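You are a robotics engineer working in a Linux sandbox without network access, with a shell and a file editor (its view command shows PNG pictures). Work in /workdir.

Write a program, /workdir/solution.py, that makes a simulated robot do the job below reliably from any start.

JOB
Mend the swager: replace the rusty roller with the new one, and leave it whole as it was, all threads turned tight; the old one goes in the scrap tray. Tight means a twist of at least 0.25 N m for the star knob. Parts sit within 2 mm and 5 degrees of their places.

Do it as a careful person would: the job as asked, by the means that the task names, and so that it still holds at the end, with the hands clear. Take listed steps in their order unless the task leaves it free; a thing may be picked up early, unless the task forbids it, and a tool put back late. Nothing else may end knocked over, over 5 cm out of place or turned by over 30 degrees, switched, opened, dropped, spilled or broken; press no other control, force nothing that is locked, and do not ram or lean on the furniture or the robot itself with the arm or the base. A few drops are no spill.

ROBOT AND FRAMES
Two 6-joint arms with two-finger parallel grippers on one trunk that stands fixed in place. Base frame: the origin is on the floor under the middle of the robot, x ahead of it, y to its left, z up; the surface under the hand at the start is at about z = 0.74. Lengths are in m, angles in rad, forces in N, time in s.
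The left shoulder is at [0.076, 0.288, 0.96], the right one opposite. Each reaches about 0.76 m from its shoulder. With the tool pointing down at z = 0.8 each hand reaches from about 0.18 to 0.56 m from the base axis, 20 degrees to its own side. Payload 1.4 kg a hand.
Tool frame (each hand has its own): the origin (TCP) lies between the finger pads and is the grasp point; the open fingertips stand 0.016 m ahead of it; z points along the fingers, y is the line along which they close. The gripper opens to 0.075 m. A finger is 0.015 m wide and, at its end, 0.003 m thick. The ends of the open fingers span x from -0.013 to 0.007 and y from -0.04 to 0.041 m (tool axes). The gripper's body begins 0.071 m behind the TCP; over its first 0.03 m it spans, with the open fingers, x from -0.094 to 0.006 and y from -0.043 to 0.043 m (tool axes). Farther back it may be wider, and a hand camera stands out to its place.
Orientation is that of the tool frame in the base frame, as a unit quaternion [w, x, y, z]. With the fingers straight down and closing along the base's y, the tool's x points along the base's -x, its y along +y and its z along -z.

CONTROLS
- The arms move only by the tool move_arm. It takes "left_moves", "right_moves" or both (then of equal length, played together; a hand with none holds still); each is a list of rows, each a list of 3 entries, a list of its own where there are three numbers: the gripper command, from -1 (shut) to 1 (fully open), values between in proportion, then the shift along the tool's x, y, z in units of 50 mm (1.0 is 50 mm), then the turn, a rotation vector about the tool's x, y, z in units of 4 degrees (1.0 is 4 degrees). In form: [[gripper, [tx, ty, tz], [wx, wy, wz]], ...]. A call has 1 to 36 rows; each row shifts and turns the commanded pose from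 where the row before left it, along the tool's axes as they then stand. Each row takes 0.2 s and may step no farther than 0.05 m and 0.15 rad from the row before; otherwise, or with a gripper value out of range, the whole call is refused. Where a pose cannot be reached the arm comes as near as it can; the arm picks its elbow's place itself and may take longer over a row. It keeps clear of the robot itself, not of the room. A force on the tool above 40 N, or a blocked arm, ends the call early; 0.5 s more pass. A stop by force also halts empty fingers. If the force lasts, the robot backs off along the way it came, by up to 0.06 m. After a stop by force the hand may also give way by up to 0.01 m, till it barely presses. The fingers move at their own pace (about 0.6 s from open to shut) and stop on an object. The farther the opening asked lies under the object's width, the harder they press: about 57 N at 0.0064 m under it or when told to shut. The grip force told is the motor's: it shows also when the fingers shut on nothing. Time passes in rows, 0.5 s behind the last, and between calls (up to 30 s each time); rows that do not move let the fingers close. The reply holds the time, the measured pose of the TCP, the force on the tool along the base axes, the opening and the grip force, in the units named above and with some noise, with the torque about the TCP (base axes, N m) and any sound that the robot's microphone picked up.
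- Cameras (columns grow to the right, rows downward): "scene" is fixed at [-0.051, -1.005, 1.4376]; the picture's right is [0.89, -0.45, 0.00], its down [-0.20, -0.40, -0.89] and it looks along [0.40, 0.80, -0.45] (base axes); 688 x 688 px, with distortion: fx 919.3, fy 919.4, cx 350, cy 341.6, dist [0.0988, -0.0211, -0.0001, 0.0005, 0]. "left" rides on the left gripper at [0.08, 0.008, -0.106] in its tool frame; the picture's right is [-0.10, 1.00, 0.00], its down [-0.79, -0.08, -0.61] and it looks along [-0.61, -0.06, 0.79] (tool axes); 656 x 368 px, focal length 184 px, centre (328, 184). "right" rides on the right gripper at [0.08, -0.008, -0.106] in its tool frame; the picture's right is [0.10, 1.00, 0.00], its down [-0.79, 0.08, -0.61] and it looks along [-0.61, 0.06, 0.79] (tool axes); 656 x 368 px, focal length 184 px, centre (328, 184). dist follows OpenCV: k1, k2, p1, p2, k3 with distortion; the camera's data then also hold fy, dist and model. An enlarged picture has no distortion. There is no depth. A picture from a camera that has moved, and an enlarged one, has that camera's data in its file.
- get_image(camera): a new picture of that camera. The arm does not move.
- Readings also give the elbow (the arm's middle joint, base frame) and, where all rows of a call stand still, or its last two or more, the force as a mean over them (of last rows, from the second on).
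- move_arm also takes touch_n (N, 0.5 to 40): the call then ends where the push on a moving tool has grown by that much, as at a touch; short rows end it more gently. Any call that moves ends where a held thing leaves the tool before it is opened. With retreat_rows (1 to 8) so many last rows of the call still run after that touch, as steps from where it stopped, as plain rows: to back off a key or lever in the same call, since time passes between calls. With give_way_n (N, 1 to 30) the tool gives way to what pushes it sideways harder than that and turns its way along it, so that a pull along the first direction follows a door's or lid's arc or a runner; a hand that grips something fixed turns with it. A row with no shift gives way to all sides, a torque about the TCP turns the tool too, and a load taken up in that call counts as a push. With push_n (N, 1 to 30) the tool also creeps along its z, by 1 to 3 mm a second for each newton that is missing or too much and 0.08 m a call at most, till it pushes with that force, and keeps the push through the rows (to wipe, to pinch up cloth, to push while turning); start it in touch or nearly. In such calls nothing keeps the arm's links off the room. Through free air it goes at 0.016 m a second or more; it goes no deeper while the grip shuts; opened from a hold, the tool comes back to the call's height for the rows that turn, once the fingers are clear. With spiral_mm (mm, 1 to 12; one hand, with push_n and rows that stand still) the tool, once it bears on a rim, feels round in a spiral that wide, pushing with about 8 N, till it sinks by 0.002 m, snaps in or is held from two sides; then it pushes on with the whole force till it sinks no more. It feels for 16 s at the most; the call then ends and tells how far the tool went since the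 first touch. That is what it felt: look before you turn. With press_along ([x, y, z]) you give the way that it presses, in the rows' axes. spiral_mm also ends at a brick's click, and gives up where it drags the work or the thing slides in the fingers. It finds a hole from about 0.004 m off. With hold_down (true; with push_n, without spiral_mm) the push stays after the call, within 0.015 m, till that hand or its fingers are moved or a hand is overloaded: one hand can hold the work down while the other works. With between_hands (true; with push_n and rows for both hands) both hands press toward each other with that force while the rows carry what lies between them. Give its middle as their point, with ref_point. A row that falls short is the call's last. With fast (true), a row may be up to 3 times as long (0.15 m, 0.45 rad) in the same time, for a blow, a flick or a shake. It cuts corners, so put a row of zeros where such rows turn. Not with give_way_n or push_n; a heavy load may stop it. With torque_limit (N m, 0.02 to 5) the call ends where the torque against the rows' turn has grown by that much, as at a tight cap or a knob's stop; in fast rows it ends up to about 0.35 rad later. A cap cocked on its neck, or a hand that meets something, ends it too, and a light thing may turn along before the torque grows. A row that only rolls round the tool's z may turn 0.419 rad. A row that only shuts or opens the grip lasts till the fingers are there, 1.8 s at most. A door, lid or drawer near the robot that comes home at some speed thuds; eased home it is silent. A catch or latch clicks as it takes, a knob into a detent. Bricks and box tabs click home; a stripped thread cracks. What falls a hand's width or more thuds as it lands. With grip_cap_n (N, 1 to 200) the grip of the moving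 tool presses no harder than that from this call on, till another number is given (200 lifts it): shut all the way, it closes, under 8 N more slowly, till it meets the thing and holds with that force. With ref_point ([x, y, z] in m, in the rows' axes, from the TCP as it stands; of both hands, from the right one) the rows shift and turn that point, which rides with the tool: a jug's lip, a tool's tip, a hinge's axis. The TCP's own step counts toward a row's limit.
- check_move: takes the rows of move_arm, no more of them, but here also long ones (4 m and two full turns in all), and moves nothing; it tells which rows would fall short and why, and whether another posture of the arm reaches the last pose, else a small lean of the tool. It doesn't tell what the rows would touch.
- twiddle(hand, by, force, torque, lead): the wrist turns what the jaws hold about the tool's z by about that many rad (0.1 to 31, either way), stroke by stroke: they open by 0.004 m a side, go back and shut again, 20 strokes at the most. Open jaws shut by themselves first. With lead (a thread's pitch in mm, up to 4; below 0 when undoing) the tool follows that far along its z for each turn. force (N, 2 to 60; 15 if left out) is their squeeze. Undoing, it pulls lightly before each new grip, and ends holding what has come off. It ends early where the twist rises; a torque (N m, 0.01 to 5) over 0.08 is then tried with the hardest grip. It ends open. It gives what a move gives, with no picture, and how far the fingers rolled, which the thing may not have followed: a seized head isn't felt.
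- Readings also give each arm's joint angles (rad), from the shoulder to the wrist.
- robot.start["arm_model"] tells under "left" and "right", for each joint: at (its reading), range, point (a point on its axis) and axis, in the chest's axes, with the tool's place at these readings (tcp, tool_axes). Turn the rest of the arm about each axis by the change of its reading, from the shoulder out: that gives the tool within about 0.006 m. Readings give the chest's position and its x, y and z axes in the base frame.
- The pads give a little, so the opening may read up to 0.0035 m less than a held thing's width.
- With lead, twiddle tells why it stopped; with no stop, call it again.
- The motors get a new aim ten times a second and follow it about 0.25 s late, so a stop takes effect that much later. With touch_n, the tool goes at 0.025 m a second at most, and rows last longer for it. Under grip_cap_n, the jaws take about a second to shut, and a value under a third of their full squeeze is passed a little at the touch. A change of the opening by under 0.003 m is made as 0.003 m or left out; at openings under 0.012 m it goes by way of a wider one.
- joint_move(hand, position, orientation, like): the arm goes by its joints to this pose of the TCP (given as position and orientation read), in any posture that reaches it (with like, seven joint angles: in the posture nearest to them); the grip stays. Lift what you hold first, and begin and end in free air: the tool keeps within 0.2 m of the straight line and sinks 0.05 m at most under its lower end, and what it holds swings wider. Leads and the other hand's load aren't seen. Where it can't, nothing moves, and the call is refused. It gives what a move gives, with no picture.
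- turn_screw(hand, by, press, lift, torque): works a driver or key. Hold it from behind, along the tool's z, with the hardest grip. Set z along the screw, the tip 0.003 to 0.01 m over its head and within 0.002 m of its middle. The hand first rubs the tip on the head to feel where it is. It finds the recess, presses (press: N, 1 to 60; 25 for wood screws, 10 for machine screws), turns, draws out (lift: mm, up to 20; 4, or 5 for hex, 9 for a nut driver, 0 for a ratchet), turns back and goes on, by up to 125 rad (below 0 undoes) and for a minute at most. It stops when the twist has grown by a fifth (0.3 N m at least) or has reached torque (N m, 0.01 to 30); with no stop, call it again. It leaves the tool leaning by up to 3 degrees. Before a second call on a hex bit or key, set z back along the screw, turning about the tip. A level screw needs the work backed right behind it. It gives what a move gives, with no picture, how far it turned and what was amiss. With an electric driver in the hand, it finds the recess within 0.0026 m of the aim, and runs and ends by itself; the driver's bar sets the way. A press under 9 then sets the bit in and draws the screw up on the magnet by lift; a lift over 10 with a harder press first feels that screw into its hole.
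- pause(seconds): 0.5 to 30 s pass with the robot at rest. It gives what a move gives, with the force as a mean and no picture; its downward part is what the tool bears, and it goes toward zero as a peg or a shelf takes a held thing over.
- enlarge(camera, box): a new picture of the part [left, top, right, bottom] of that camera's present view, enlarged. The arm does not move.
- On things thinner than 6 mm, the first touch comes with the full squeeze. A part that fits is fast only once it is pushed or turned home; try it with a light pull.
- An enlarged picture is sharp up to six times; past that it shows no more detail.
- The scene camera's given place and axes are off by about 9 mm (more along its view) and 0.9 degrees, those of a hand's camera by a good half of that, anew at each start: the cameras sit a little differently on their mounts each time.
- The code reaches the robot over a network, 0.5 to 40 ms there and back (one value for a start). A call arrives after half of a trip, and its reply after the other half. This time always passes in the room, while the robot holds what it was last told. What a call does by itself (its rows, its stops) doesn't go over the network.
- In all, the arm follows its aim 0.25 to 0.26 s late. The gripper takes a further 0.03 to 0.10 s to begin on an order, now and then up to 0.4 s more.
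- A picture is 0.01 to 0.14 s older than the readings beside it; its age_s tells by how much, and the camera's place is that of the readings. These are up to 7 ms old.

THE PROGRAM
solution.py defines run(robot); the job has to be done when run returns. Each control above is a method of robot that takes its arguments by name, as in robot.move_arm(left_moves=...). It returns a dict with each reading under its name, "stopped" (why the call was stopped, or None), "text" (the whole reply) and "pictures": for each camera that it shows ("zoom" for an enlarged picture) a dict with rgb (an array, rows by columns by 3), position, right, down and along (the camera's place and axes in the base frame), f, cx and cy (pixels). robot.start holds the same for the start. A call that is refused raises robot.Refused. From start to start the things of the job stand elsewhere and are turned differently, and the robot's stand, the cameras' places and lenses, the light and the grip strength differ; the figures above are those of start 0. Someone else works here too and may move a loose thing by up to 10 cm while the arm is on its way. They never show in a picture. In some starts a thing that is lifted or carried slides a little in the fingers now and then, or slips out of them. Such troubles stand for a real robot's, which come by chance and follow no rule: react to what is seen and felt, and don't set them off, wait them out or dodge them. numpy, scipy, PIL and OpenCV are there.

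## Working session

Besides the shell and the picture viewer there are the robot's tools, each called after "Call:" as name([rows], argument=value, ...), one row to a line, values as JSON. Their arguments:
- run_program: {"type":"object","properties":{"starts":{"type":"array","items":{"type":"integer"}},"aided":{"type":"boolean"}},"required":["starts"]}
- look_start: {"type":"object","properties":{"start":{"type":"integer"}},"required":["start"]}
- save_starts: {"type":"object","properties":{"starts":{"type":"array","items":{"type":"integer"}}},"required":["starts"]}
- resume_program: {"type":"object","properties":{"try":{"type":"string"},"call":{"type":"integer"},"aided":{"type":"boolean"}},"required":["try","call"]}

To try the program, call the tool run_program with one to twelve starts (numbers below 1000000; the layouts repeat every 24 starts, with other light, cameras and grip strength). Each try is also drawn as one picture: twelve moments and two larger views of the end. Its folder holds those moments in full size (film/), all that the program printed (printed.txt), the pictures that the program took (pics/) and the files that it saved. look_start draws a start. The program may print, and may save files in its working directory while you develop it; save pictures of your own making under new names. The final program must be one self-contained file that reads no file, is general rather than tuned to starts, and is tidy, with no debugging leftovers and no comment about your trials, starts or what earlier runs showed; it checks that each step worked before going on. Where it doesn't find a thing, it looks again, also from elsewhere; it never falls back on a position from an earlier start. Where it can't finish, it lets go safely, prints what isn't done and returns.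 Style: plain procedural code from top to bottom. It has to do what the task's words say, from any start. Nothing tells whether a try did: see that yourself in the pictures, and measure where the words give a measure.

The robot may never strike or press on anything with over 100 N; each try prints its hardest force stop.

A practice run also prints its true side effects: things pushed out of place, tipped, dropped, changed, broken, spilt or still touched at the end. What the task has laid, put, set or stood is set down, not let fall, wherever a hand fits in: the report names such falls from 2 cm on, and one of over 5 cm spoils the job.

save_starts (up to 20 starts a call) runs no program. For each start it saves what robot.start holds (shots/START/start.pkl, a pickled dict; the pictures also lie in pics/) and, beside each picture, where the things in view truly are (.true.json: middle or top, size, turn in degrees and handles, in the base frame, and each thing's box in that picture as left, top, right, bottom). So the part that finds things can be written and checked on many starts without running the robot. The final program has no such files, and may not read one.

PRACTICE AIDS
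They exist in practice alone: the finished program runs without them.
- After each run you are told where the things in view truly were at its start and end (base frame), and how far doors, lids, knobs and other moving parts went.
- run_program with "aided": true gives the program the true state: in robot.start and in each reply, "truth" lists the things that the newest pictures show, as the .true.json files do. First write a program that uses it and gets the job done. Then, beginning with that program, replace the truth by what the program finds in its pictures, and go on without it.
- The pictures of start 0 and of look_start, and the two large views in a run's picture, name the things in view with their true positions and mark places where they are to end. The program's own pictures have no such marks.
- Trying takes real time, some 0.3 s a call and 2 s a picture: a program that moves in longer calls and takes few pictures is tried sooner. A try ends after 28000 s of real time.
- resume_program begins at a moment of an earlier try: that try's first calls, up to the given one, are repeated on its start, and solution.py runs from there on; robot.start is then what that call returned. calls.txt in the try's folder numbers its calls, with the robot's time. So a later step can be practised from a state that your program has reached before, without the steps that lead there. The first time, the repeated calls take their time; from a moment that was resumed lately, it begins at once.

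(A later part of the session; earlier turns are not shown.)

View /tmp/m0.png

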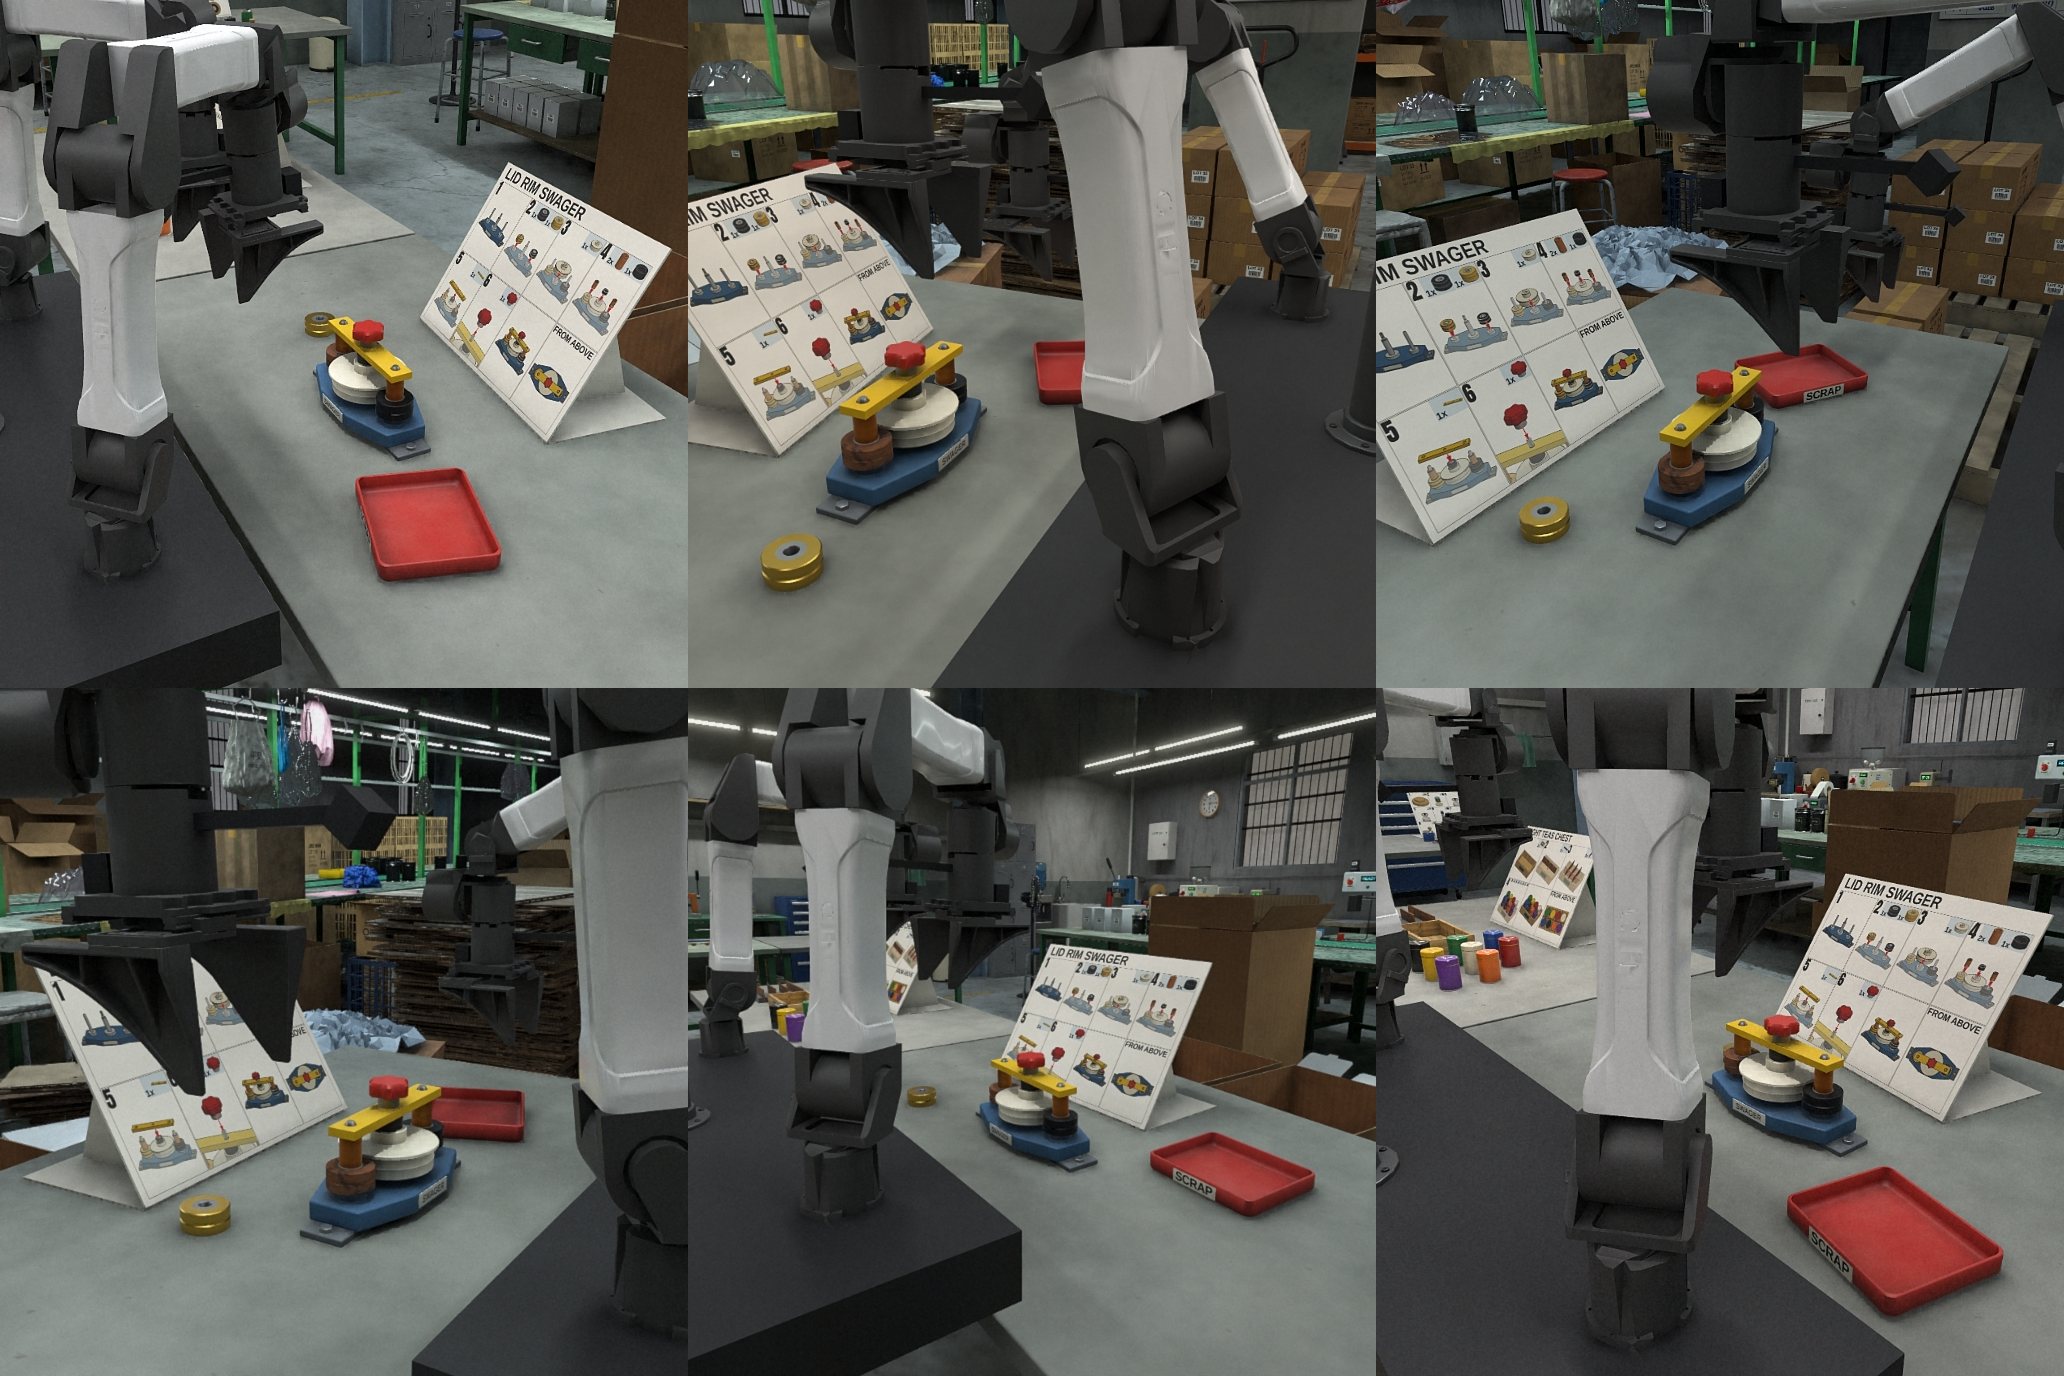

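View /tmp/m1.png

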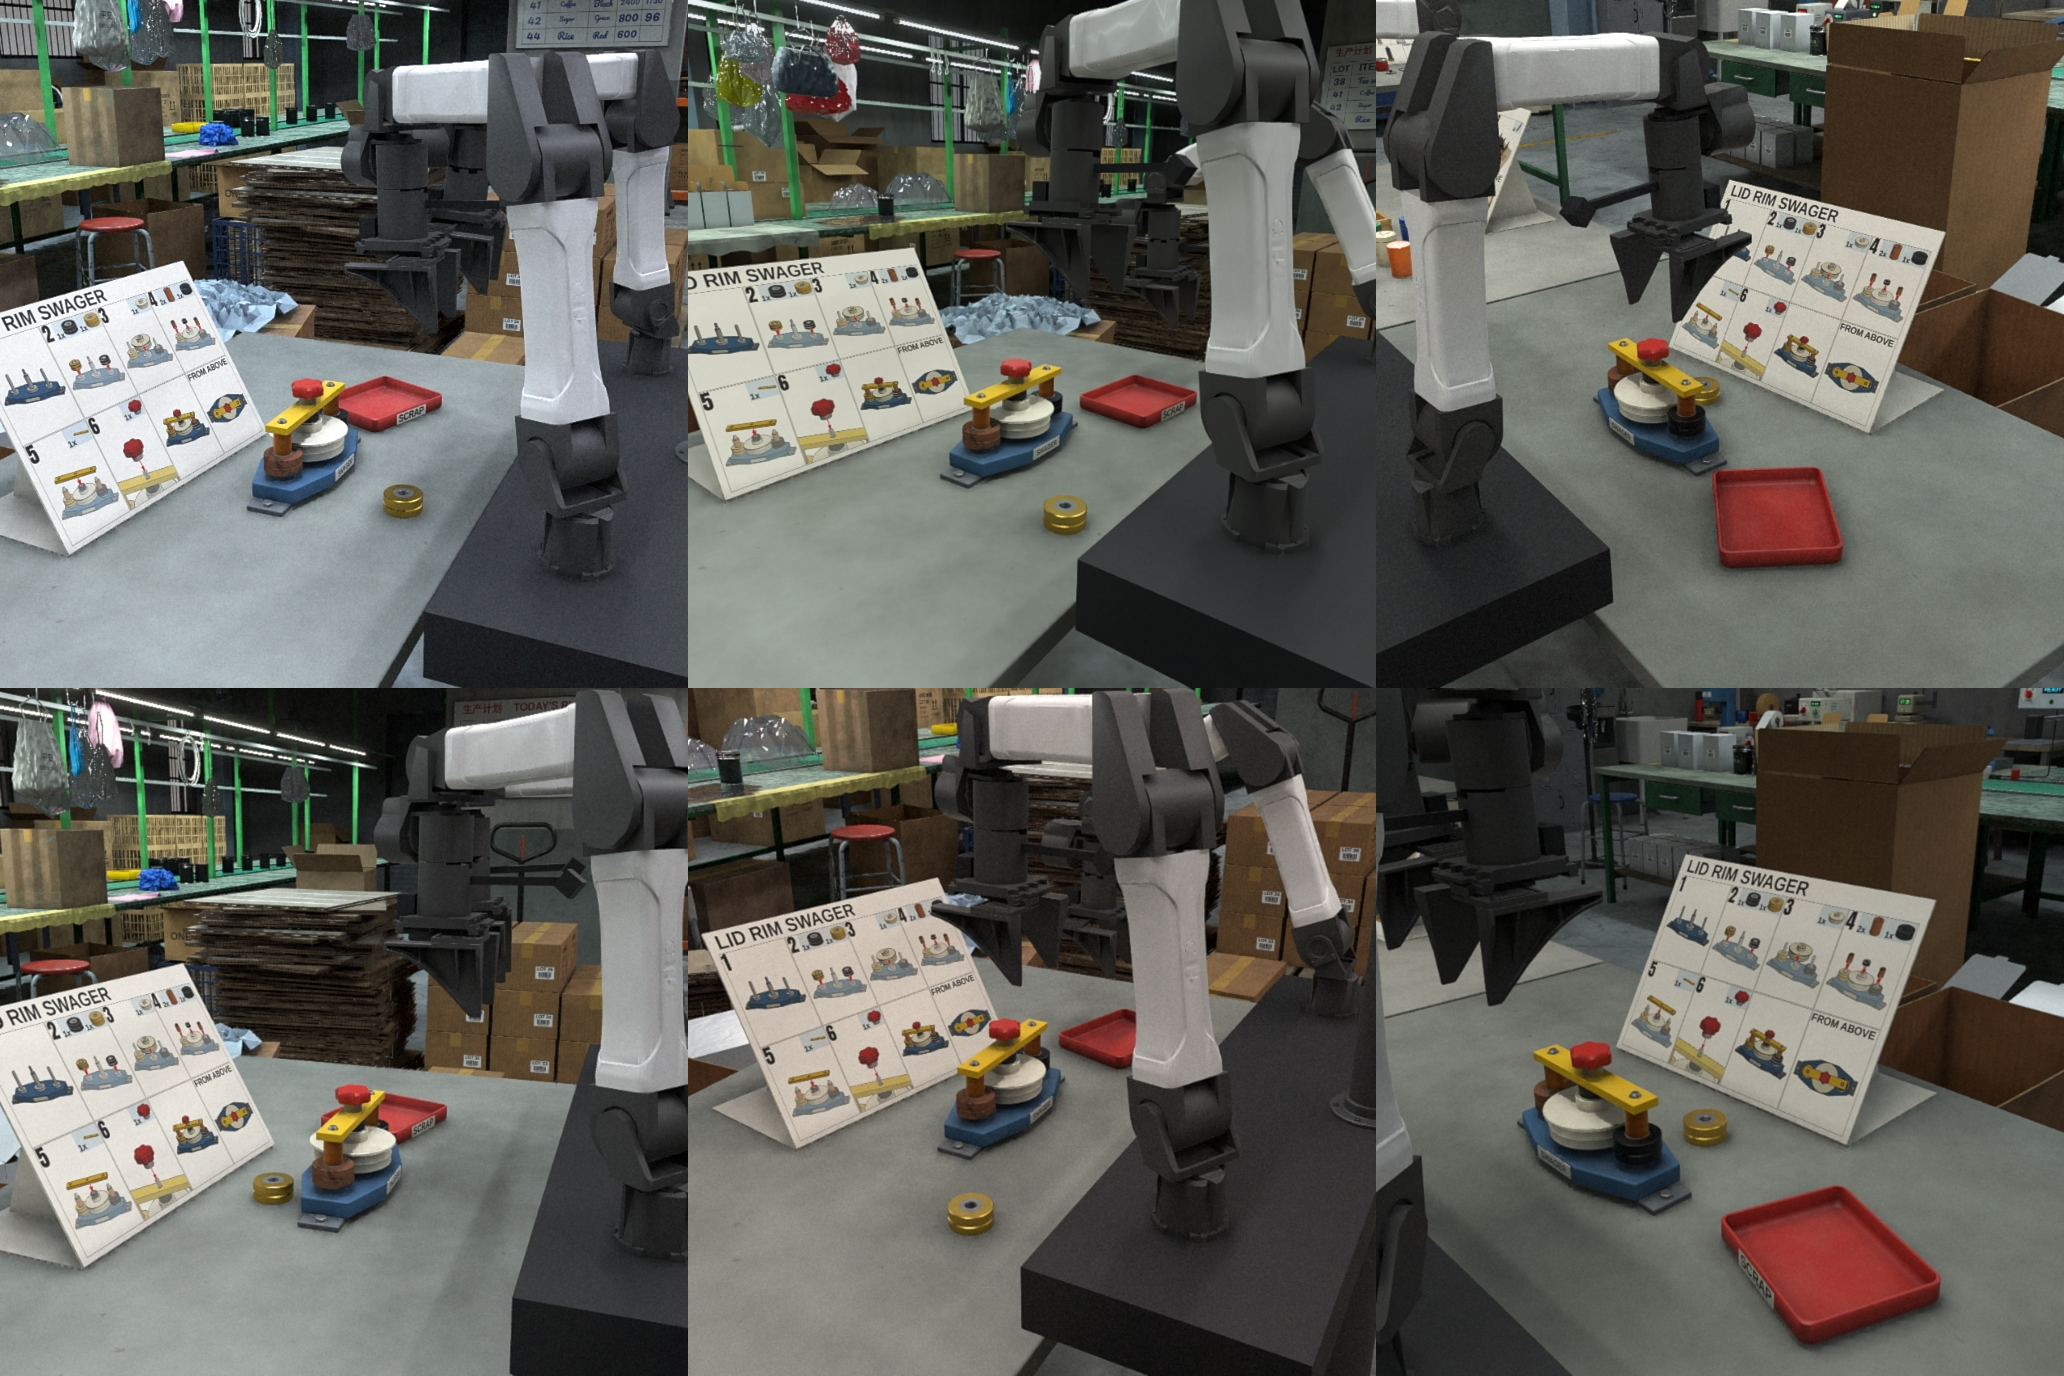

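```bash
cd /workdir; python -c "
import pickle,json,numpy as np
np.set_printoptions(precision=3,suppress=True,linewidth=200)
for s in range(24):
    st=pickle.load(open(f'shots/{s}/start.pkl','rb'))
    p=st['pictures']['scene']
    tt={}
    for c in ['scene','left','right']:
        for th in json.load(open(f'shots/{s}/pics/000_{c}.true.json'))['things']:
            if 'centre' in th: tt[th['name']]=th
    print(s,p['position'],p['f'],p['rgb'].shape,st['pictures']['left']['f'],st['left_position'],st['right_position'],st['chest position'], 'leaf', tt.get('leaflet',{}).get('centre'), tt.get('scrap tray',{}).get('centre'), set(tt)-{'new roller','black roller','beading disc','ring spacer','bronze collar','bridge bar','star knob','rusty roller','scrap tray','leaflet'})
"
```

```text
0 [-0.051 -1.005  1.438] 919.3 (688, 688, 3) 184.2 [0.2469, 0.1148, 1.0306] [0.2553, -0.0982, 1.0292] [-0.0002, 0.0, 0.9599] leaf None [0.413, -0.27, 0.752] set()
1 [-0.022  0.684  1.195] 755.9 (688, 688, 3) 184.2 [0.2974, 0.1505, 1.0298] [0.3994, -0.3016, 0.8834] [0.0001, -0.0001, 0.96] leaf [0.689, -0.078, 0.873] [0.327, -0.234, 0.752] set()
2 [0.13  0.731 1.228] 699.4 (688, 688, 3) 184.2 [0.3087, 0.247, 1.0304] [0.3972, -0.2995, 0.8834] [0.0, -0.0, 0.9597] leaf None [0.489, -0.194, 0.752] set()
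3 [-0.052  0.827  1.132] 919.3 (688, 688, 3) 184.2 [0.259, 0.4643, 1.0278] [0.3987, -0.2997, 0.8834] [0.0001, -0.0, 0.96] leaf [0.732, -0.033, 0.873] [0.466, -0.301, 0.752] set()
4 [-0.089 -0.827  1.141] 622.0 (688, 688, 3) 184.2 [0.3077, 0.3007, 1.0291] [0.2447, -0.1195, 1.0308] [-0.0, -0.0, 0.96] leaf None None set()
5 [-0.139 -0.628  1.199] 703.9 (688, 688, 3) 184.2 [0.258, 0.4678, 1.0281] [0.2512, -0.1069, 1.0306] [0.0001, 0.0001, 0.9601] leaf None [0.368, -0.271, 0.752] set()
6 [-0.042  1.071  1.308] 919.3 (688, 688, 3) 184.2 [0.2545, 0.098, 1.0307] [0.2547, -0.1021, 1.0298] [-0.0001, -0.0, 0.9601] leaf None [0.475, -0.271, 0.752] set()
7 [-0.065  0.83   1.169] 669.4 (688, 688, 3) 184.2 [0.2923, 0.1715, 1.0303] [0.3997, -0.2997, 0.8834] [-0.0001, 0.0001, 0.9599] leaf None [0.417, -0.174, 0.752] set()
8 [-0.193 -1.074  1.407] 919.3 (688, 688, 3) 184.2 [0.3071, 0.3021, 1.0298] [0.3178, -0.2859, 1.0304] [-0.0, 0.0002, 0.9599] leaf None [0.419, -0.374, 0.752] set()
9 [0.085 1.073 1.208] 919.3 (688, 688, 3) 184.2 [0.2477, 0.1133, 1.0306] [0.2593, -0.0982, 1.0302] [0.0, 0.0, 0.96] leaf None [0.459, -0.26, 0.752] set()
10 [-0.166  0.995  1.339] 919.3 (688, 688, 3) 184.2 [0.2955, 0.1559, 1.0304] [0.3908, -0.3025, 0.8843] [0.0002, 0.0, 0.96] leaf [0.67, -0.006, 0.873] [0.384, -0.303, 0.752] set()
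11 [-0.052 -0.746  1.252] 873.5 (688, 688, 3) 184.2 [0.2578, 0.0943, 1.0296] [0.2503, -0.1066, 1.0309] [0.0, -0.0002, 0.96] leaf None [0.468, -0.307, 0.752] set()
12 [0.167 0.72  1.17 ] 669.2 (688, 688, 3) 184.2 [0.292, 0.1626, 1.0307] [0.3991, -0.3006, 0.8837] [-0.0002, -0.0001, 0.9601] leaf None [0.404, -0.16, 0.752] set()
13 [-0.148 -1.077  1.172] 919.3 (688, 688, 3) 184.2 [0.2488, 0.1158, 1.0306] [0.2459, -0.1177, 1.0308] [0.0, -0.0, 0.96] leaf None [0.313, -0.241, 0.752] set()
14 [-0.056 -0.907  1.135] 633.3 (688, 688, 3) 184.2 [0.3074, 0.2998, 1.0299] [0.3141, -0.2387, 1.0303] [-0.0, 0.0002, 0.9601] leaf None [0.503, -0.379, 0.752] set()
15 [0.017 0.714 1.197] 724.7 (688, 688, 3) 184.2 [0.3289, 0.2218, 1.0296] [0.3969, -0.3, 0.8834] [0.0002, 0.0002, 0.9599] leaf [0.748, -0.077, 0.873] [0.352, -0.142, 0.752] set()
16 [0.195 0.838 1.105] 624.0 (688, 688, 3) 184.2 [0.2842, 0.1796, 1.0303] [0.3928, -0.3001, 0.8841] [-0.0001, -0.0, 0.96] leaf None [0.372, -0.201, 0.752] set()
17 [-0.532 -1.175  1.579] 919.3 (688, 688, 3) 184.2 [0.3077, 0.2983, 1.0301] [0.2517, -0.1094, 1.0304] [0.0, -0.0001, 0.9601] leaf None [0.372, -0.254, 0.752] set()
18 [-0.155 -0.766  1.11 ] 796.5 (688, 688, 3) 184.2 [0.3056, 0.3001, 1.0298] [0.2778, -0.1855, 1.0304] [-0.0001, -0.0001, 0.9602] leaf [0.642, -0.022, 0.873] [0.342, -0.317, 0.752] set()
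19 [-0.168  1.113  1.277] 919.3 (688, 688, 3) 184.2 [0.2783, 0.1842, 1.0304] [0.3981, -0.2997, 0.8835] [0.0001, -0.0001, 0.9599] leaf None [0.48, -0.135, 0.752] set()
20 [-0.133  1.186  1.167] 919.3 (688, 688, 3) 184.2 [0.252, 0.472, 1.0279] [0.2507, -0.111, 1.0303] [0.0, 0.0001, 0.9601] leaf None [0.386, -0.219, 0.752] set()
21 [ 0.106 -0.79   1.129] 686.2 (688, 688, 3) 184.2 [0.2791, 0.1872, 1.0303] [0.3984, -0.2999, 0.8834] [-0.0, 0.0002, 0.9599] leaf [0.692, 0.002, 0.873] [0.375, -0.251, 0.752] set()
22 [-0.038 -0.895  1.284] 633.2 (688, 688, 3) 184.2 [0.3069, 0.3007, 1.0302] [0.315, -0.2379, 1.0306] [-0.0001, -0.0, 0.96] leaf None [0.487, -0.419, 0.752] set()
23 [-0.1   -0.625  1.213] 757.0 (688, 688, 3) 184.2 [0.3069, 0.3002, 1.0317] [0.2985, -0.156, 1.0314] [0.0001, -0.0, 0.9599] leaf None [0.432, -0.242, 0.752] set()
```

```bash
cd /workdir; cat > solution.py <<'E'
def run(robot):
    for box in ([250,170,570,490],[250,330,410,490],[400,330,560,490],[260,200,420,360],[400,210,560,370],[130,330,330,530],[140,380,240,480]):
        r=robot.enlarge(camera="scene",box=box)
        p=r["pictures"]["zoom"]
        print({k:(v if k!='rgb' else v.shape) for k,v in p.items()})
    r=robot.enlarge(camera="left",box=[250,150,350,250])
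    p=r["pictures"]["zoom"]
    print({k:(v if k!='rgb' else v.shape) for k,v in p.items()})
    r=robot.enlarge(camera="left",box=[200,150,400,250])
    p=r["pictures"]["zoom"]
    print({k:(v if k!='rgb' else v.shape) for k,v in p.items()})
    print(r["text"]); print(r.keys())
E
```

```text
(no output)
```

Call:
run_program(starts=[11], aided=true)

```text
start 11: the program ran to its end; ended at 0 s after 9 calls; force stops 0; side effects: none; picture: runs/003_start11/film.png
truly, at the start (base frame, m): new roller middle [0.552, -0.046, 0.752], turned 59.0 degrees; black roller middle [0.43, -0.078, 0.792], turned -90.0 degrees; beading disc middle [0.43, 0.0, 0.801], turned -90.0 degrees; ring spacer middle [0.43, 0.0, 0.83], turned -90.0 degrees; bronze collar middle [0.43, 0.078, 0.82], turned -90.0 degrees; bronze collar middle [0.43, -0.078, 0.82], turned -90.0 degrees; bridge bar middle [0.43, 0.0, 0.843], turned -90.0 degrees; star knob middle [0.43, 0.0, 0.862], turned -90.0 degrees; rusty roller middle [0.43, 0.078, 0.792], turned -90.0 degrees; scrap tray top [0.468, -0.307, 0.744], turned -108.0 degrees; scrap tray middle [0.468, -0.307, 0.752], turned -108.0 degrees
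truly, at the end (base frame, m): new roller middle [0.552, -0.046, 0.752], turned 59.0 degrees; black roller middle [0.43, -0.078, 0.792], turned -90.0 degrees; beading disc middle [0.43, 0.0, 0.801], turned -90.0 degrees; ring spacer middle [0.43, 0.0, 0.83], turned -90.0 degrees; bronze collar middle [0.43, 0.078, 0.82], turned -90.0 degrees; bronze collar middle [0.43, -0.078, 0.82], turned -90.0 degrees; bridge bar middle [0.43, 0.0, 0.843], turned -90.0 degrees; star knob middle [0.43, 0.0, 0.862], turned -90.0 degrees; rusty roller middle [0.43, 0.078, 0.792], turned -90.0 degrees; scrap tray top [0.468, -0.307, 0.744], turned -108.0 degrees; scrap tray middle [0.468, -0.307, 0.752], turned -108.0 degrees
{'position': array([-0.052 , -0.7455,  1.2518]), 'right': array([ 0.7472, -0.6646,  0.    ]), 'down': array([-0.2551, -0.2868, -0.9234]), 'along': array([ 0.6137,  0.69  , -0.3838]), 'f': 1885.4, 'cx': 215.8, 'cy': 368.7, 'age_s': 0.058, 'rgb': (688, 688, 3)}
{'position': array([-0.052 , -0.7455,  1.2518]), 'right': array([ 0.7472, -0.6646,  0.    ]), 'down': array([-0.2551, -0.2868, -0.9234]), 'along': array([ 0.6137,  0.69  , -0.3838]), 'f': 3760.3, 'cx': 429.9, 'cy': 50.4, 'age_s': 0.088, 'rgb': (688, 688, 3)}
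{'position': array([-0.052 , -0.7455,  1.2518]), 'right': array([ 0.7472, -0.6646,  0.    ]), 'down': array([-0.2551, -0.2868, -0.9234]), 'along': array([ 0.6137,  0.69  , -0.3838]), 'f': 3768.0, 'cx': -214.0, 'cy': 49.9, 'age_s': 0.051, 'rgb': (688, 688, 3)}
{'position': array([-0.052 , -0.7455,  1.2518]), 'right': array([ 0.7472, -0.6646,  0.    ]), 'down': array([-0.2551, -0.2868, -0.9234]), 'along': array([ 0.6137,  0.69  , -0.3838]), 'f': 3760.3, 'cx': 386.9, 'cy': 608.3, 'age_s': 0.071, 'rgb': (688, 688, 3)}
{'position': array([-0.052 , -0.7455,  1.2518]), 'right': array([ 0.7472, -0.6646,  0.    ]), 'down': array([-0.2551, -0.2868, -0.9234]), 'along': array([ 0.6137,  0.69  , -0.3838]), 'f': 3766.1, 'cx': -213.5, 'cy': 565.7, 'age_s': 0.081, 'rgb': (688, 688, 3)}
{'position': array([-0.052 , -0.7455,  1.2518]), 'right': array([ 0.7472, -0.6646,  0.    ]), 'down': array([-0.2551, -0.2868, -0.9234]), 'along': array([ 0.6137,  0.69  , -0.3838]), 'f': 3018.0, 'cx': 756.2, 'cy': 40.0, 'age_s': 0.111, 'rgb': (688, 688, 3)}
{'position': array([-0.052 , -0.7455,  1.2518]), 'right': array([ 0.7472, -0.6646,  0.    ]), 'down': array([-0.2551, -0.2868, -0.9234]), 'along': array([ 0.6137,  0.69  , -0.3838]), 'f': 6031.2, 'cx': 1443.5, 'cy': -263.8, 'age_s': 0.075, 'rgb': (688, 688, 3)}
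{'position': array([0.1776, 0.1025, 1.1353]), 'right': array([9.610e-02, 9.954e-01, 6.000e-04]), 'down': array([ 0.7819, -0.0759,  0.6189]), 'along': array([ 0.6161, -0.059 , -0.7855]), 'f': 677.7, 'cx': 431.0, 'cy': 125.1, 'age_s': 0.034, 'rgb': (368, 656, 3)}
{'position': array([0.1776, 0.1025, 1.1353]), 'right': array([9.610e-02, 9.954e-01, 6.000e-04]), 'down': array([ 0.7819, -0.0759,  0.6189]), 'along': array([ 0.6161, -0.059 , -0.7855]), 'f': 604.0, 'cx': 419.8, 'cy': 131.5, 'age_s': 0.054, 'rgb': (368, 656, 3)}
3.28 times; it has an f, cx and cy of its own
dict_keys(['stopped', 'text', '3.28 times; it has an f, cx and cy of its own', 'truth', 'pictures'])
```

```bash
cd /workdir; ls runs/003_start11 runs/003_start11/pics; python -c "
from PIL import Image
import glob
fs=sorted(glob.glob('runs/003_start11/pics/*zoom*.png'))
print(fs)
W=Image.new('RGB',(688*3,688*2))
for i,k in enumerate([3,4,5,1,2,6]):
    W.paste(Image.open(fs[k]),((i%3)*688,(i//3)*688))
W.save('/tmp/a.png')
"
```

```text
runs/003_start11:
calls.txt
film
film.png
pics
printed.txt
solution.py

runs/003_start11/pics:
000_left.json
000_left.png
000_right.json
000_right.png
000_scene.json
000_scene.png
001_zoom.json
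001_zoom.png
002_zoom.json
002_zoom.png
003_zoom.json
003_zoom.png
004_zoom.json
004_zoom.png
005_zoom.json
005_zoom.png
006_zoom.json
006_zoom.png
007_zoom.json
007_zoom.png
008_zoom.json
008_zoom.png
009_zoom.json
009_zoom.png
['runs/003_start11/pics/001_zoom.png', 'runs/003_start11/pics/002_zoom.png', 'runs/003_start11/pics/003_zoom.png', 'runs/003_start11/pics/004_zoom.png', 'runs/003_start11/pics/005_zoom.png', 'runs/003_start11/pics/006_zoom.png', 'runs/003_start11/pics/007_zoom.png', 'runs/003_start11/pics/008_zoom.png', 'runs/003_start11/pics/009_zoom.png']
```

View /tmp/a.png

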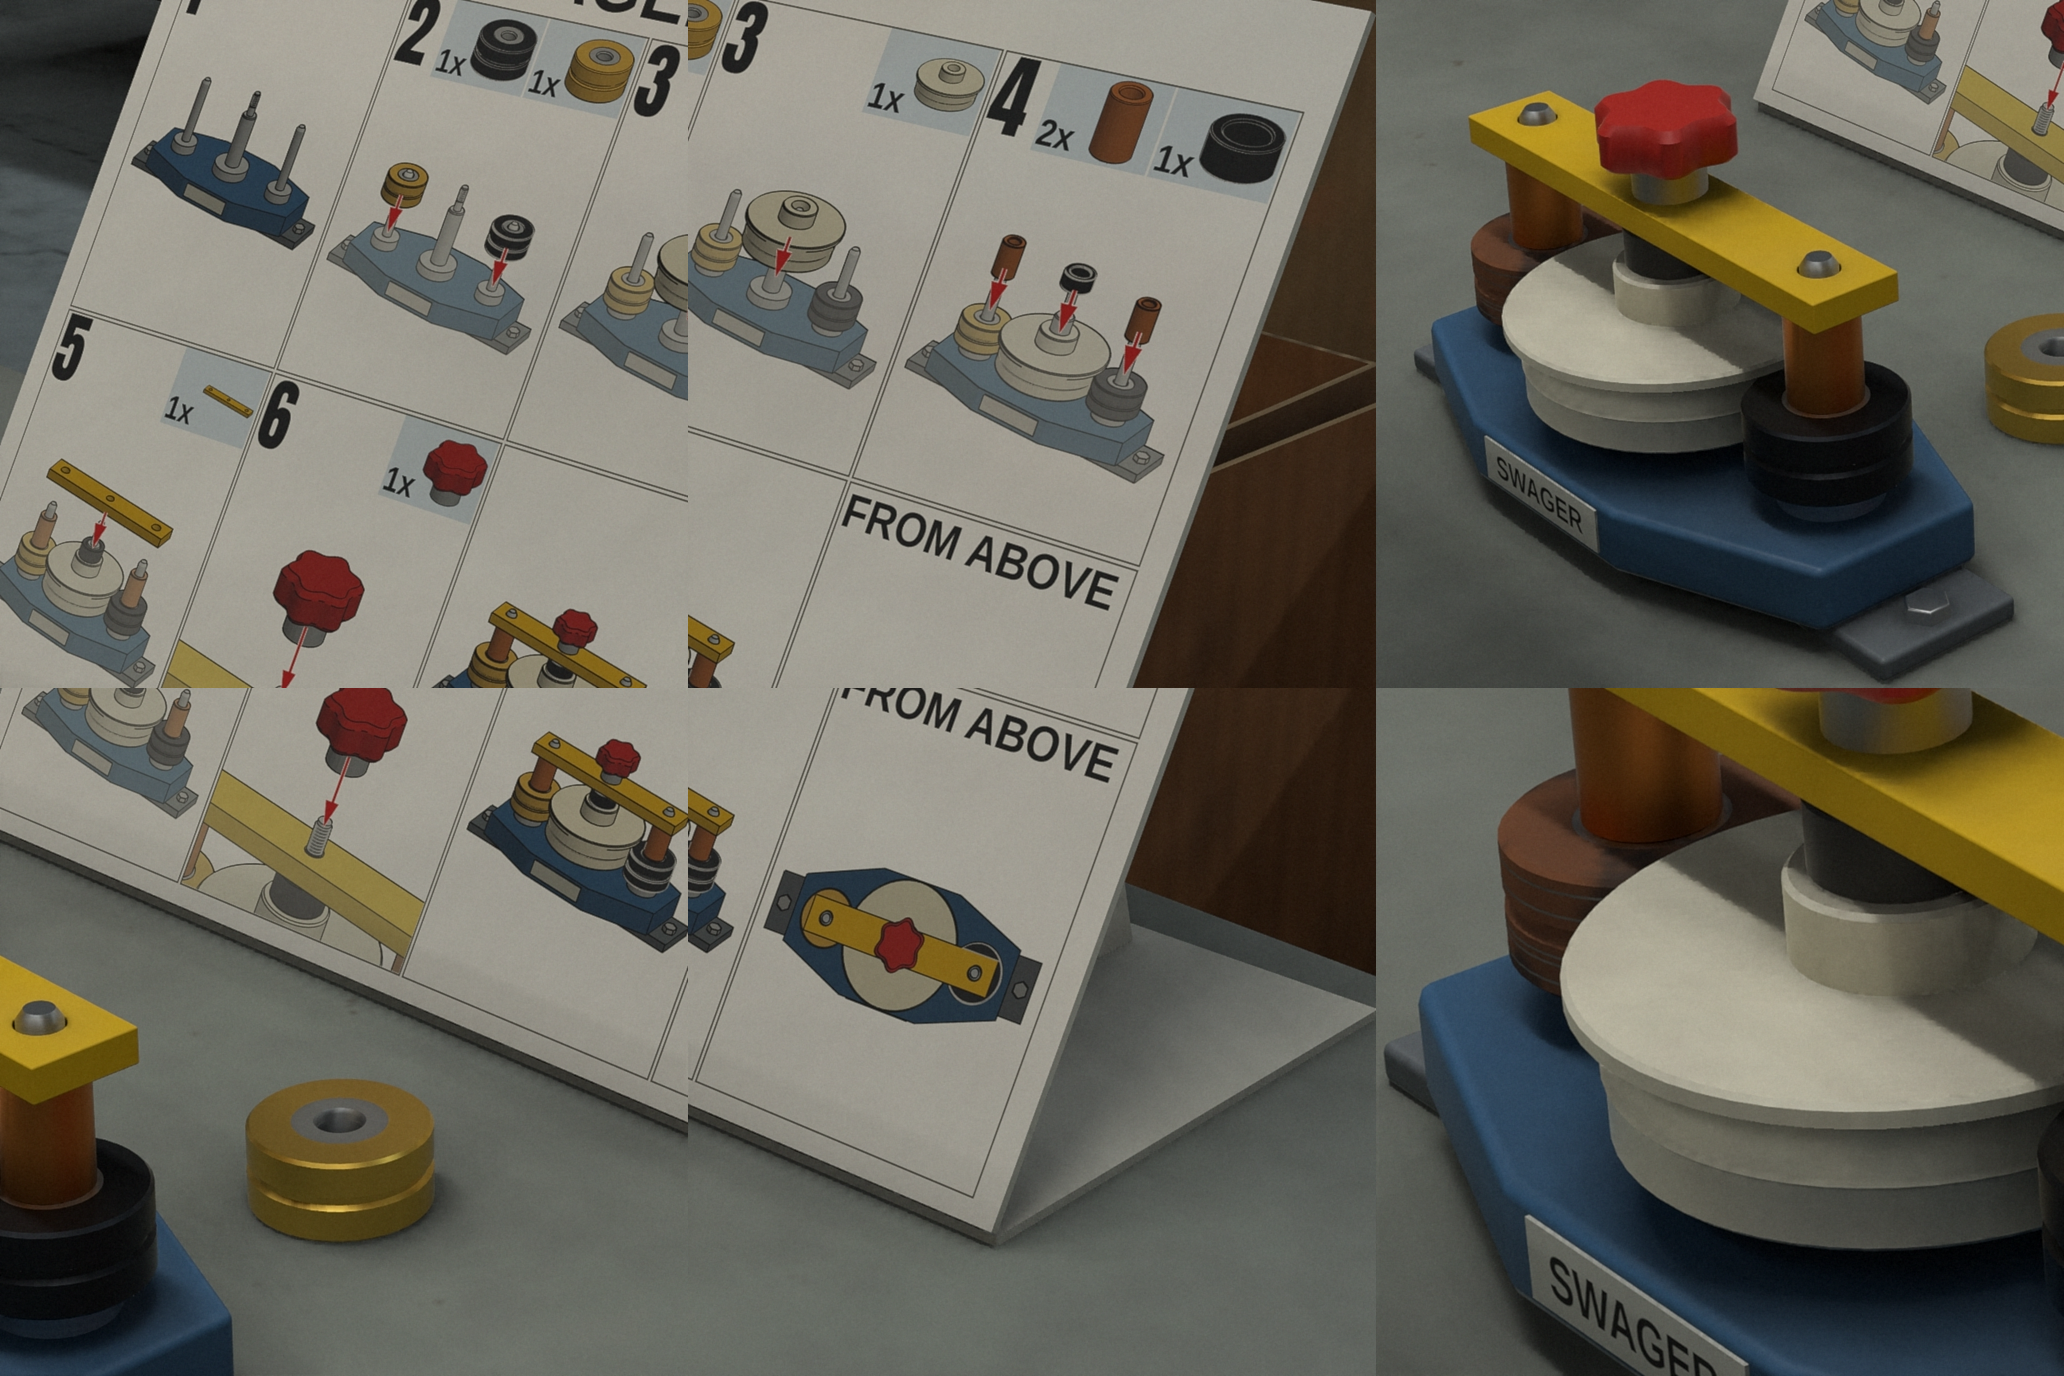

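```bash
mkdir -p /workdir/dev; cd /workdir; cat > dev/kin.py <<'E'
import numpy as np
from scipy.spatial.transform import Rotation as Rot
IDX=[0,1,3,4,5,6]
def rotv(v): return Rot.from_rotvec(v).as_matrix()
def logR(R): return Rot.from_matrix(R).as_rotvec()
def quat(q): return Rot.from_quat([q[1],q[2],q[3],q[0]]).as_matrix()
def T_(R,p):
    T=np.eye(4); T[:3,:3]=R; T[:3,3]=p; return T
def make_arm(start,h):
    m=start['arm_model'][h]
    c=np.array(start['chest position'])
    ax=np.array(m['axis'])[IDX]; ax/=np.linalg.norm(ax,axis=1)[:,None]
    U,_,V=np.linalg.svd(np.array(m['tool_axes']).T)
    return dict(at=np.array(m['at'])[IDX],rng=np.array(m['range'])[IDX],pt=np.array(m['point'])[IDX]+c,ax=ax,T0=T_(U@V,np.array(m['tcp'])+c))
def fk(a,q,full=False):
    T=np.eye(4); P=[];A=[]
    for i in range(6):
        P.append(T[:3,:3]@a['pt'][i]+T[:3,3]); A.append(T[:3,:3]@a['ax'][i])
        R=rotv(a['ax'][i]*(q[i]-a['at'][i]))
        T=T@T_(R,a['pt'][i]-R@a['pt'][i])
    T=T@a['T0']
    if not full: return T
    P=np.array(P);A=np.array(A)
    J=np.vstack([np.cross(A,T[:3,3]-P).T,A.T])
    return T,J,P
def ik(a,T,q,n=40):
    q=np.array(q,float)
    for _ in range(n):
        F,J,_p=fk(a,q,True)
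        e=np.r_[T[:3,3]-F[:3,3],logR(T[:3,:3]@F[:3,:3].T)]
        if np.abs(e).max()<1e-6: break
        d=np.linalg.solve(J.T@J+1e-6*np.eye(6),J.T@e)
        q=np.clip(q+d*min(1,0.4/np.abs(d).max()),a['rng'][:,0],a['rng'][:,1])
    return q,np.linalg.norm(e[:3])+0.1*np.linalg.norm(e[3:])
def pose(r,h): return T_(quat(r[h+'_orientation']),r[h+'_position'])
def tool_R(yaw,tilt):
    return rotv([0,0,yaw])@rotv([0,-tilt,0])@np.diag([-1.,1,-1])
def rows_to(T0,T1,g,step=0.03,ang=0.12,n=None):
    w=logR(T0[:3,:3].T@T1[:3,:3]); d=T1[:3,3]-T0[:3,3]
    if n is None: n=max(1,int(np.ceil(max(np.linalg.norm(d)/step,np.linalg.norm(w)/ang))))
    rows=[]
    for i in range(n):
        R=T0[:3,:3]@rotv(w*i/n)
        rows.append([g,(R.T@d/n/0.05).tolist(),(w/n/np.radians(4)).tolist()])
    return rows
E
cat > dev/e1.py <<'E'
import pickle
np.set_printoptions(precision=4,suppress=True,linewidth=200)
def run(robot):
    st=robot.start; h='left'; a=make_arm(st,h)
    log=[]
    C=pose(st,h); q=np.array(st[h+'_joint angles'])[IDX]
    def go(T,tag='',**k):
        nonlocal C,q
        r=robot.move_arm(left_moves=rows_to(C,T,1.0),**k); C=T.copy()
        M=pose(r,h); qm=np.array(r[h+'_joint angles'])[IDX]
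        qc,e=ik(a,C,qm); qq,_=ik(a,M,qm)
        print(tag,'t',r['clock'],'dp',(M[:3,3]-C[:3,3])*1000,'dq mrad',np.round((qm-qc)*1000,1),'fkerr',np.round((fk(a,qm)[:3,3]-M[:3,3])*1000,1),'F',r[h+'_ft_force'],r['stopped'], list(r['pictures'].keys()) if 'pictures' in r else None)
        log.append((C.copy(),{k:v for k,v in r.items() if k!='pictures'}))
        return r
    r=go(C,'zero'); print(r['text']); print(r['truth'] if 'truth' in r else None)
    go(C,'zero')
    T=T_(tool_R(-0.6,0.35),[0.38,0.08,0.93]); r=go(T,'far')
    go(T,'zero'); go(T,'zero')
    for ax in range(3):
        for s in [1]*8+[-1]*12+[1]*4:
            T=C.copy(); T[ax,3]+=s*0.001; go(T,f'ax{ax} {s}')
    pickle.dump(log,open('log.pkl','wb'))
E
cat dev/kin.py dev/e1.py > solution.py
```

```text
(no output)
```

Call:
run_program(starts=[11], aided=true)

```text
start 11: the program ran to its end; ended at 57 s after 77 calls; force stops 0; side effects: none; picture: runs/004_start11/film.png
truly, at the start (base frame, m): new roller middle [0.552, -0.046, 0.752], turned 59.0 degrees; black roller middle [0.43, -0.078, 0.792], turned -90.0 degrees; beading disc middle [0.43, 0.0, 0.801], turned -90.0 degrees; ring spacer middle [0.43, 0.0, 0.83], turned -90.0 degrees; bronze collar middle [0.43, 0.078, 0.82], turned -90.0 degrees; bronze collar middle [0.43, -0.078, 0.82], turned -90.0 degrees; bridge bar middle [0.43, 0.0, 0.843], turned -90.0 degrees; star knob middle [0.43, 0.0, 0.862], turned -90.0 degrees; rusty roller middle [0.43, 0.078, 0.792], turned -90.0 degrees; scrap tray top [0.468, -0.307, 0.744], turned -108.0 degrees; scrap tray middle [0.468, -0.307, 0.752], turned -108.0 degrees
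truly, at the end (base frame, m): new roller middle [0.552, -0.046, 0.752], turned 59.0 degrees; black roller middle [0.43, -0.078, 0.792], turned -90.0 degrees; beading disc middle [0.43, 0.0, 0.801], turned -90.0 degrees; ring spacer middle [0.43, 0.0, 0.83], turned -90.0 degrees; bronze collar middle [0.43, 0.078, 0.82], turned -90.0 degrees; bronze collar middle [0.43, -0.078, 0.82], turned -90.0 degrees; bridge bar middle [0.43, 0.0, 0.843], turned -90.0 degrees; star knob middle [0.43, 0.0, 0.862], turned -90.0 degrees; rusty roller middle [0.43, 0.078, 0.792], turned -90.0 degrees; scrap tray top [0.468, -0.307, 0.744], turned -108.0 degrees; leaflet middle [0.736, 0.035, 0.873], turned -87.0 degrees; scrap tray middle [0.468, -0.307, 0.752], turned -108.0 degrees
F [-0.8, -0.5, -1.1] None []
ax2 1 t 43.0 dp [-1.3 -0.7 -2.7] dq mrad [ 4.1  5.6  2.2 -1.2  1.7  3.2] fkerr [ 0.1 -0.2  0.1] F [-0.6, 0.5, -1.0] None []
ax2 1 t 43.7 dp [-0.5 -1.5 -1.8] dq mrad [ 4.1  6.1 -1.6 -1.1  1.7  3.2] fkerr [ 0.1 -0.   0. ] F [0.8, 0.0, -1.5] None []
ax2 1 t 44.4 dp [-0.5 -1.5 -2.8] dq mrad [ 4.1  6.6  1.8 -4.9  1.7  3.2] fkerr [ 0.1 -0.   0. ] F [0.3, 0.2, -1.1] None []
ax2 1 t 45.1 dp [-0.8 -1.5 -2.6] dq mrad [ 5.1  7.2  0.1 -1.8  1.7  3.2] fkerr [-0.1 -0.2  0. ] F [0.5, 0.6, -0.6] None []
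ax2 -1 t 45.9 dp [-0.8 -1.5 -1.8] dq mrad [ 5.1  6.6 -2.2  0.1  1.7  3.2] fkerr [ 0.1 -0.3  0. ] F [0.2, 0.3, 0.1] None []
ax2 -1 t 46.6 dp [-0.6 -1.2 -1. ] dq mrad [ 4.1  6.1 -5.6  3.9  1.7  3.2] fkerr [ 0.1 -0.3  0.2] F [0.4, 0.7, -0.2] None []
ax2 -1 t 47.3 dp [-0.9 -1.4 -0.2] dq mrad [ 5.1  5.6 -6.8  7.8  1.7  3.2] fkerr [-0.2 -0.1 -0.2] F [-0.7, -0.3, 0.3] None []
ax2 -1 t 48.0 dp [-1.1 -0.9 -0.4] dq mrad [ 5.1  5.  -5.1  6.6  1.7  3.2] fkerr [-0.2 -0.5 -0.2] F [0.9, -0.1, 0.0] None []
ax2 -1 t 48.7 dp [-1.4 -0.5 -0.1] dq mrad [ 4.1  4.4 -6.4  8.4  1.7  3.2] fkerr [ 0.3 -0.5 -0. ] F [0.8, -0.3, 0.0] None []
ax2 -1 t 49.4 dp [-1.  -0.8  0.9] dq mrad [ 4.1  3.8 -9.6 10.2  1.7  3.2] fkerr [ 0.3 -0.5  0.1] F [0.5, 0.0, 1.2] None []
ax2 -1 t 50.2 dp [-0.5 -1.5  0.7] dq mrad [ 4.1  3.2 -7.8  7.1  1.7  3.2] fkerr [0.  0.1 0.1] F [-0.6, 0.0, -1.1] None []
ax2 -1 t 50.9 dp [-0.6 -1.4  1.7] dq mrad [  4.1   2.6 -11.   10.9   1.7   3.2] fkerr [ 0.1 -0.   0.1] F [0.6, -1.0, -0.6] None []
ax2 -1 t 51.6 dp [-0.6 -0.1  0.7] dq mrad [ 2.1  2.  -7.2  9.7  1.7  1.2] fkerr [-0.  -0.2  0.3] F [0.2, 0.1, 0.5] None []
ax2 -1 t 52.3 dp [-1.2  0.2 -0.3] dq mrad [ 2.1  1.3 -3.4  6.5  1.7  1.2] fkerr [ 0.3 -0.3  0.5] F [0.5, -0.9, 0.5] None []
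ax2 -1 t 53.0 dp [-1.4 -0.9  1.1] dq mrad [ 5.1  0.7 -4.5  7.4  2.7  1.2] fkerr [ 0.1 -0.1 -0.3] F [1.3, -1.6, 1.2] None []
ax2 -1 t 53.8 dp [-1.  -0.1  1.8] dq mrad [ 2.1 -0.  -7.7 11.2  1.7  1.2] fkerr [ 0.3 -0.1 -0. ] F [-0.3, -0.5, 0.5] None []
ax2 1 t 54.5 dp [-1.   0.1  1. ] dq mrad [ 2.1  0.7 -4.5  8.4  1.7  1.2] fkerr [ 0.1 -0.2 -0.3] F [0.9, -0.9, 0.9] None []
ax2 1 t 55.2 dp [-1.3 -0.4 -0.1] dq mrad [ 4.1  1.3 -1.4  4.5  1.7  1.2] fkerr [-0.1 -0.3 -0.2] F [0.3, 1.0, -0.5] None []
ax2 1 t 55.9 dp [-1.3 -0.4 -1.1] dq mrad [4.1 2.  1.8 0.7 1.7 1.2] fkerr [-0.1 -0.3 -0.2] F [0.3, 0.4, 0.8] None []
ax2 1 t 56.6 dp [-0.9 -0.5 -1.6] dq mrad [ 4.1  2.6  2.  -1.1  1.7  1.2] fkerr [-0.2 -0.4  0.1] F [-0.1, 0.4, -0.3] None []
```

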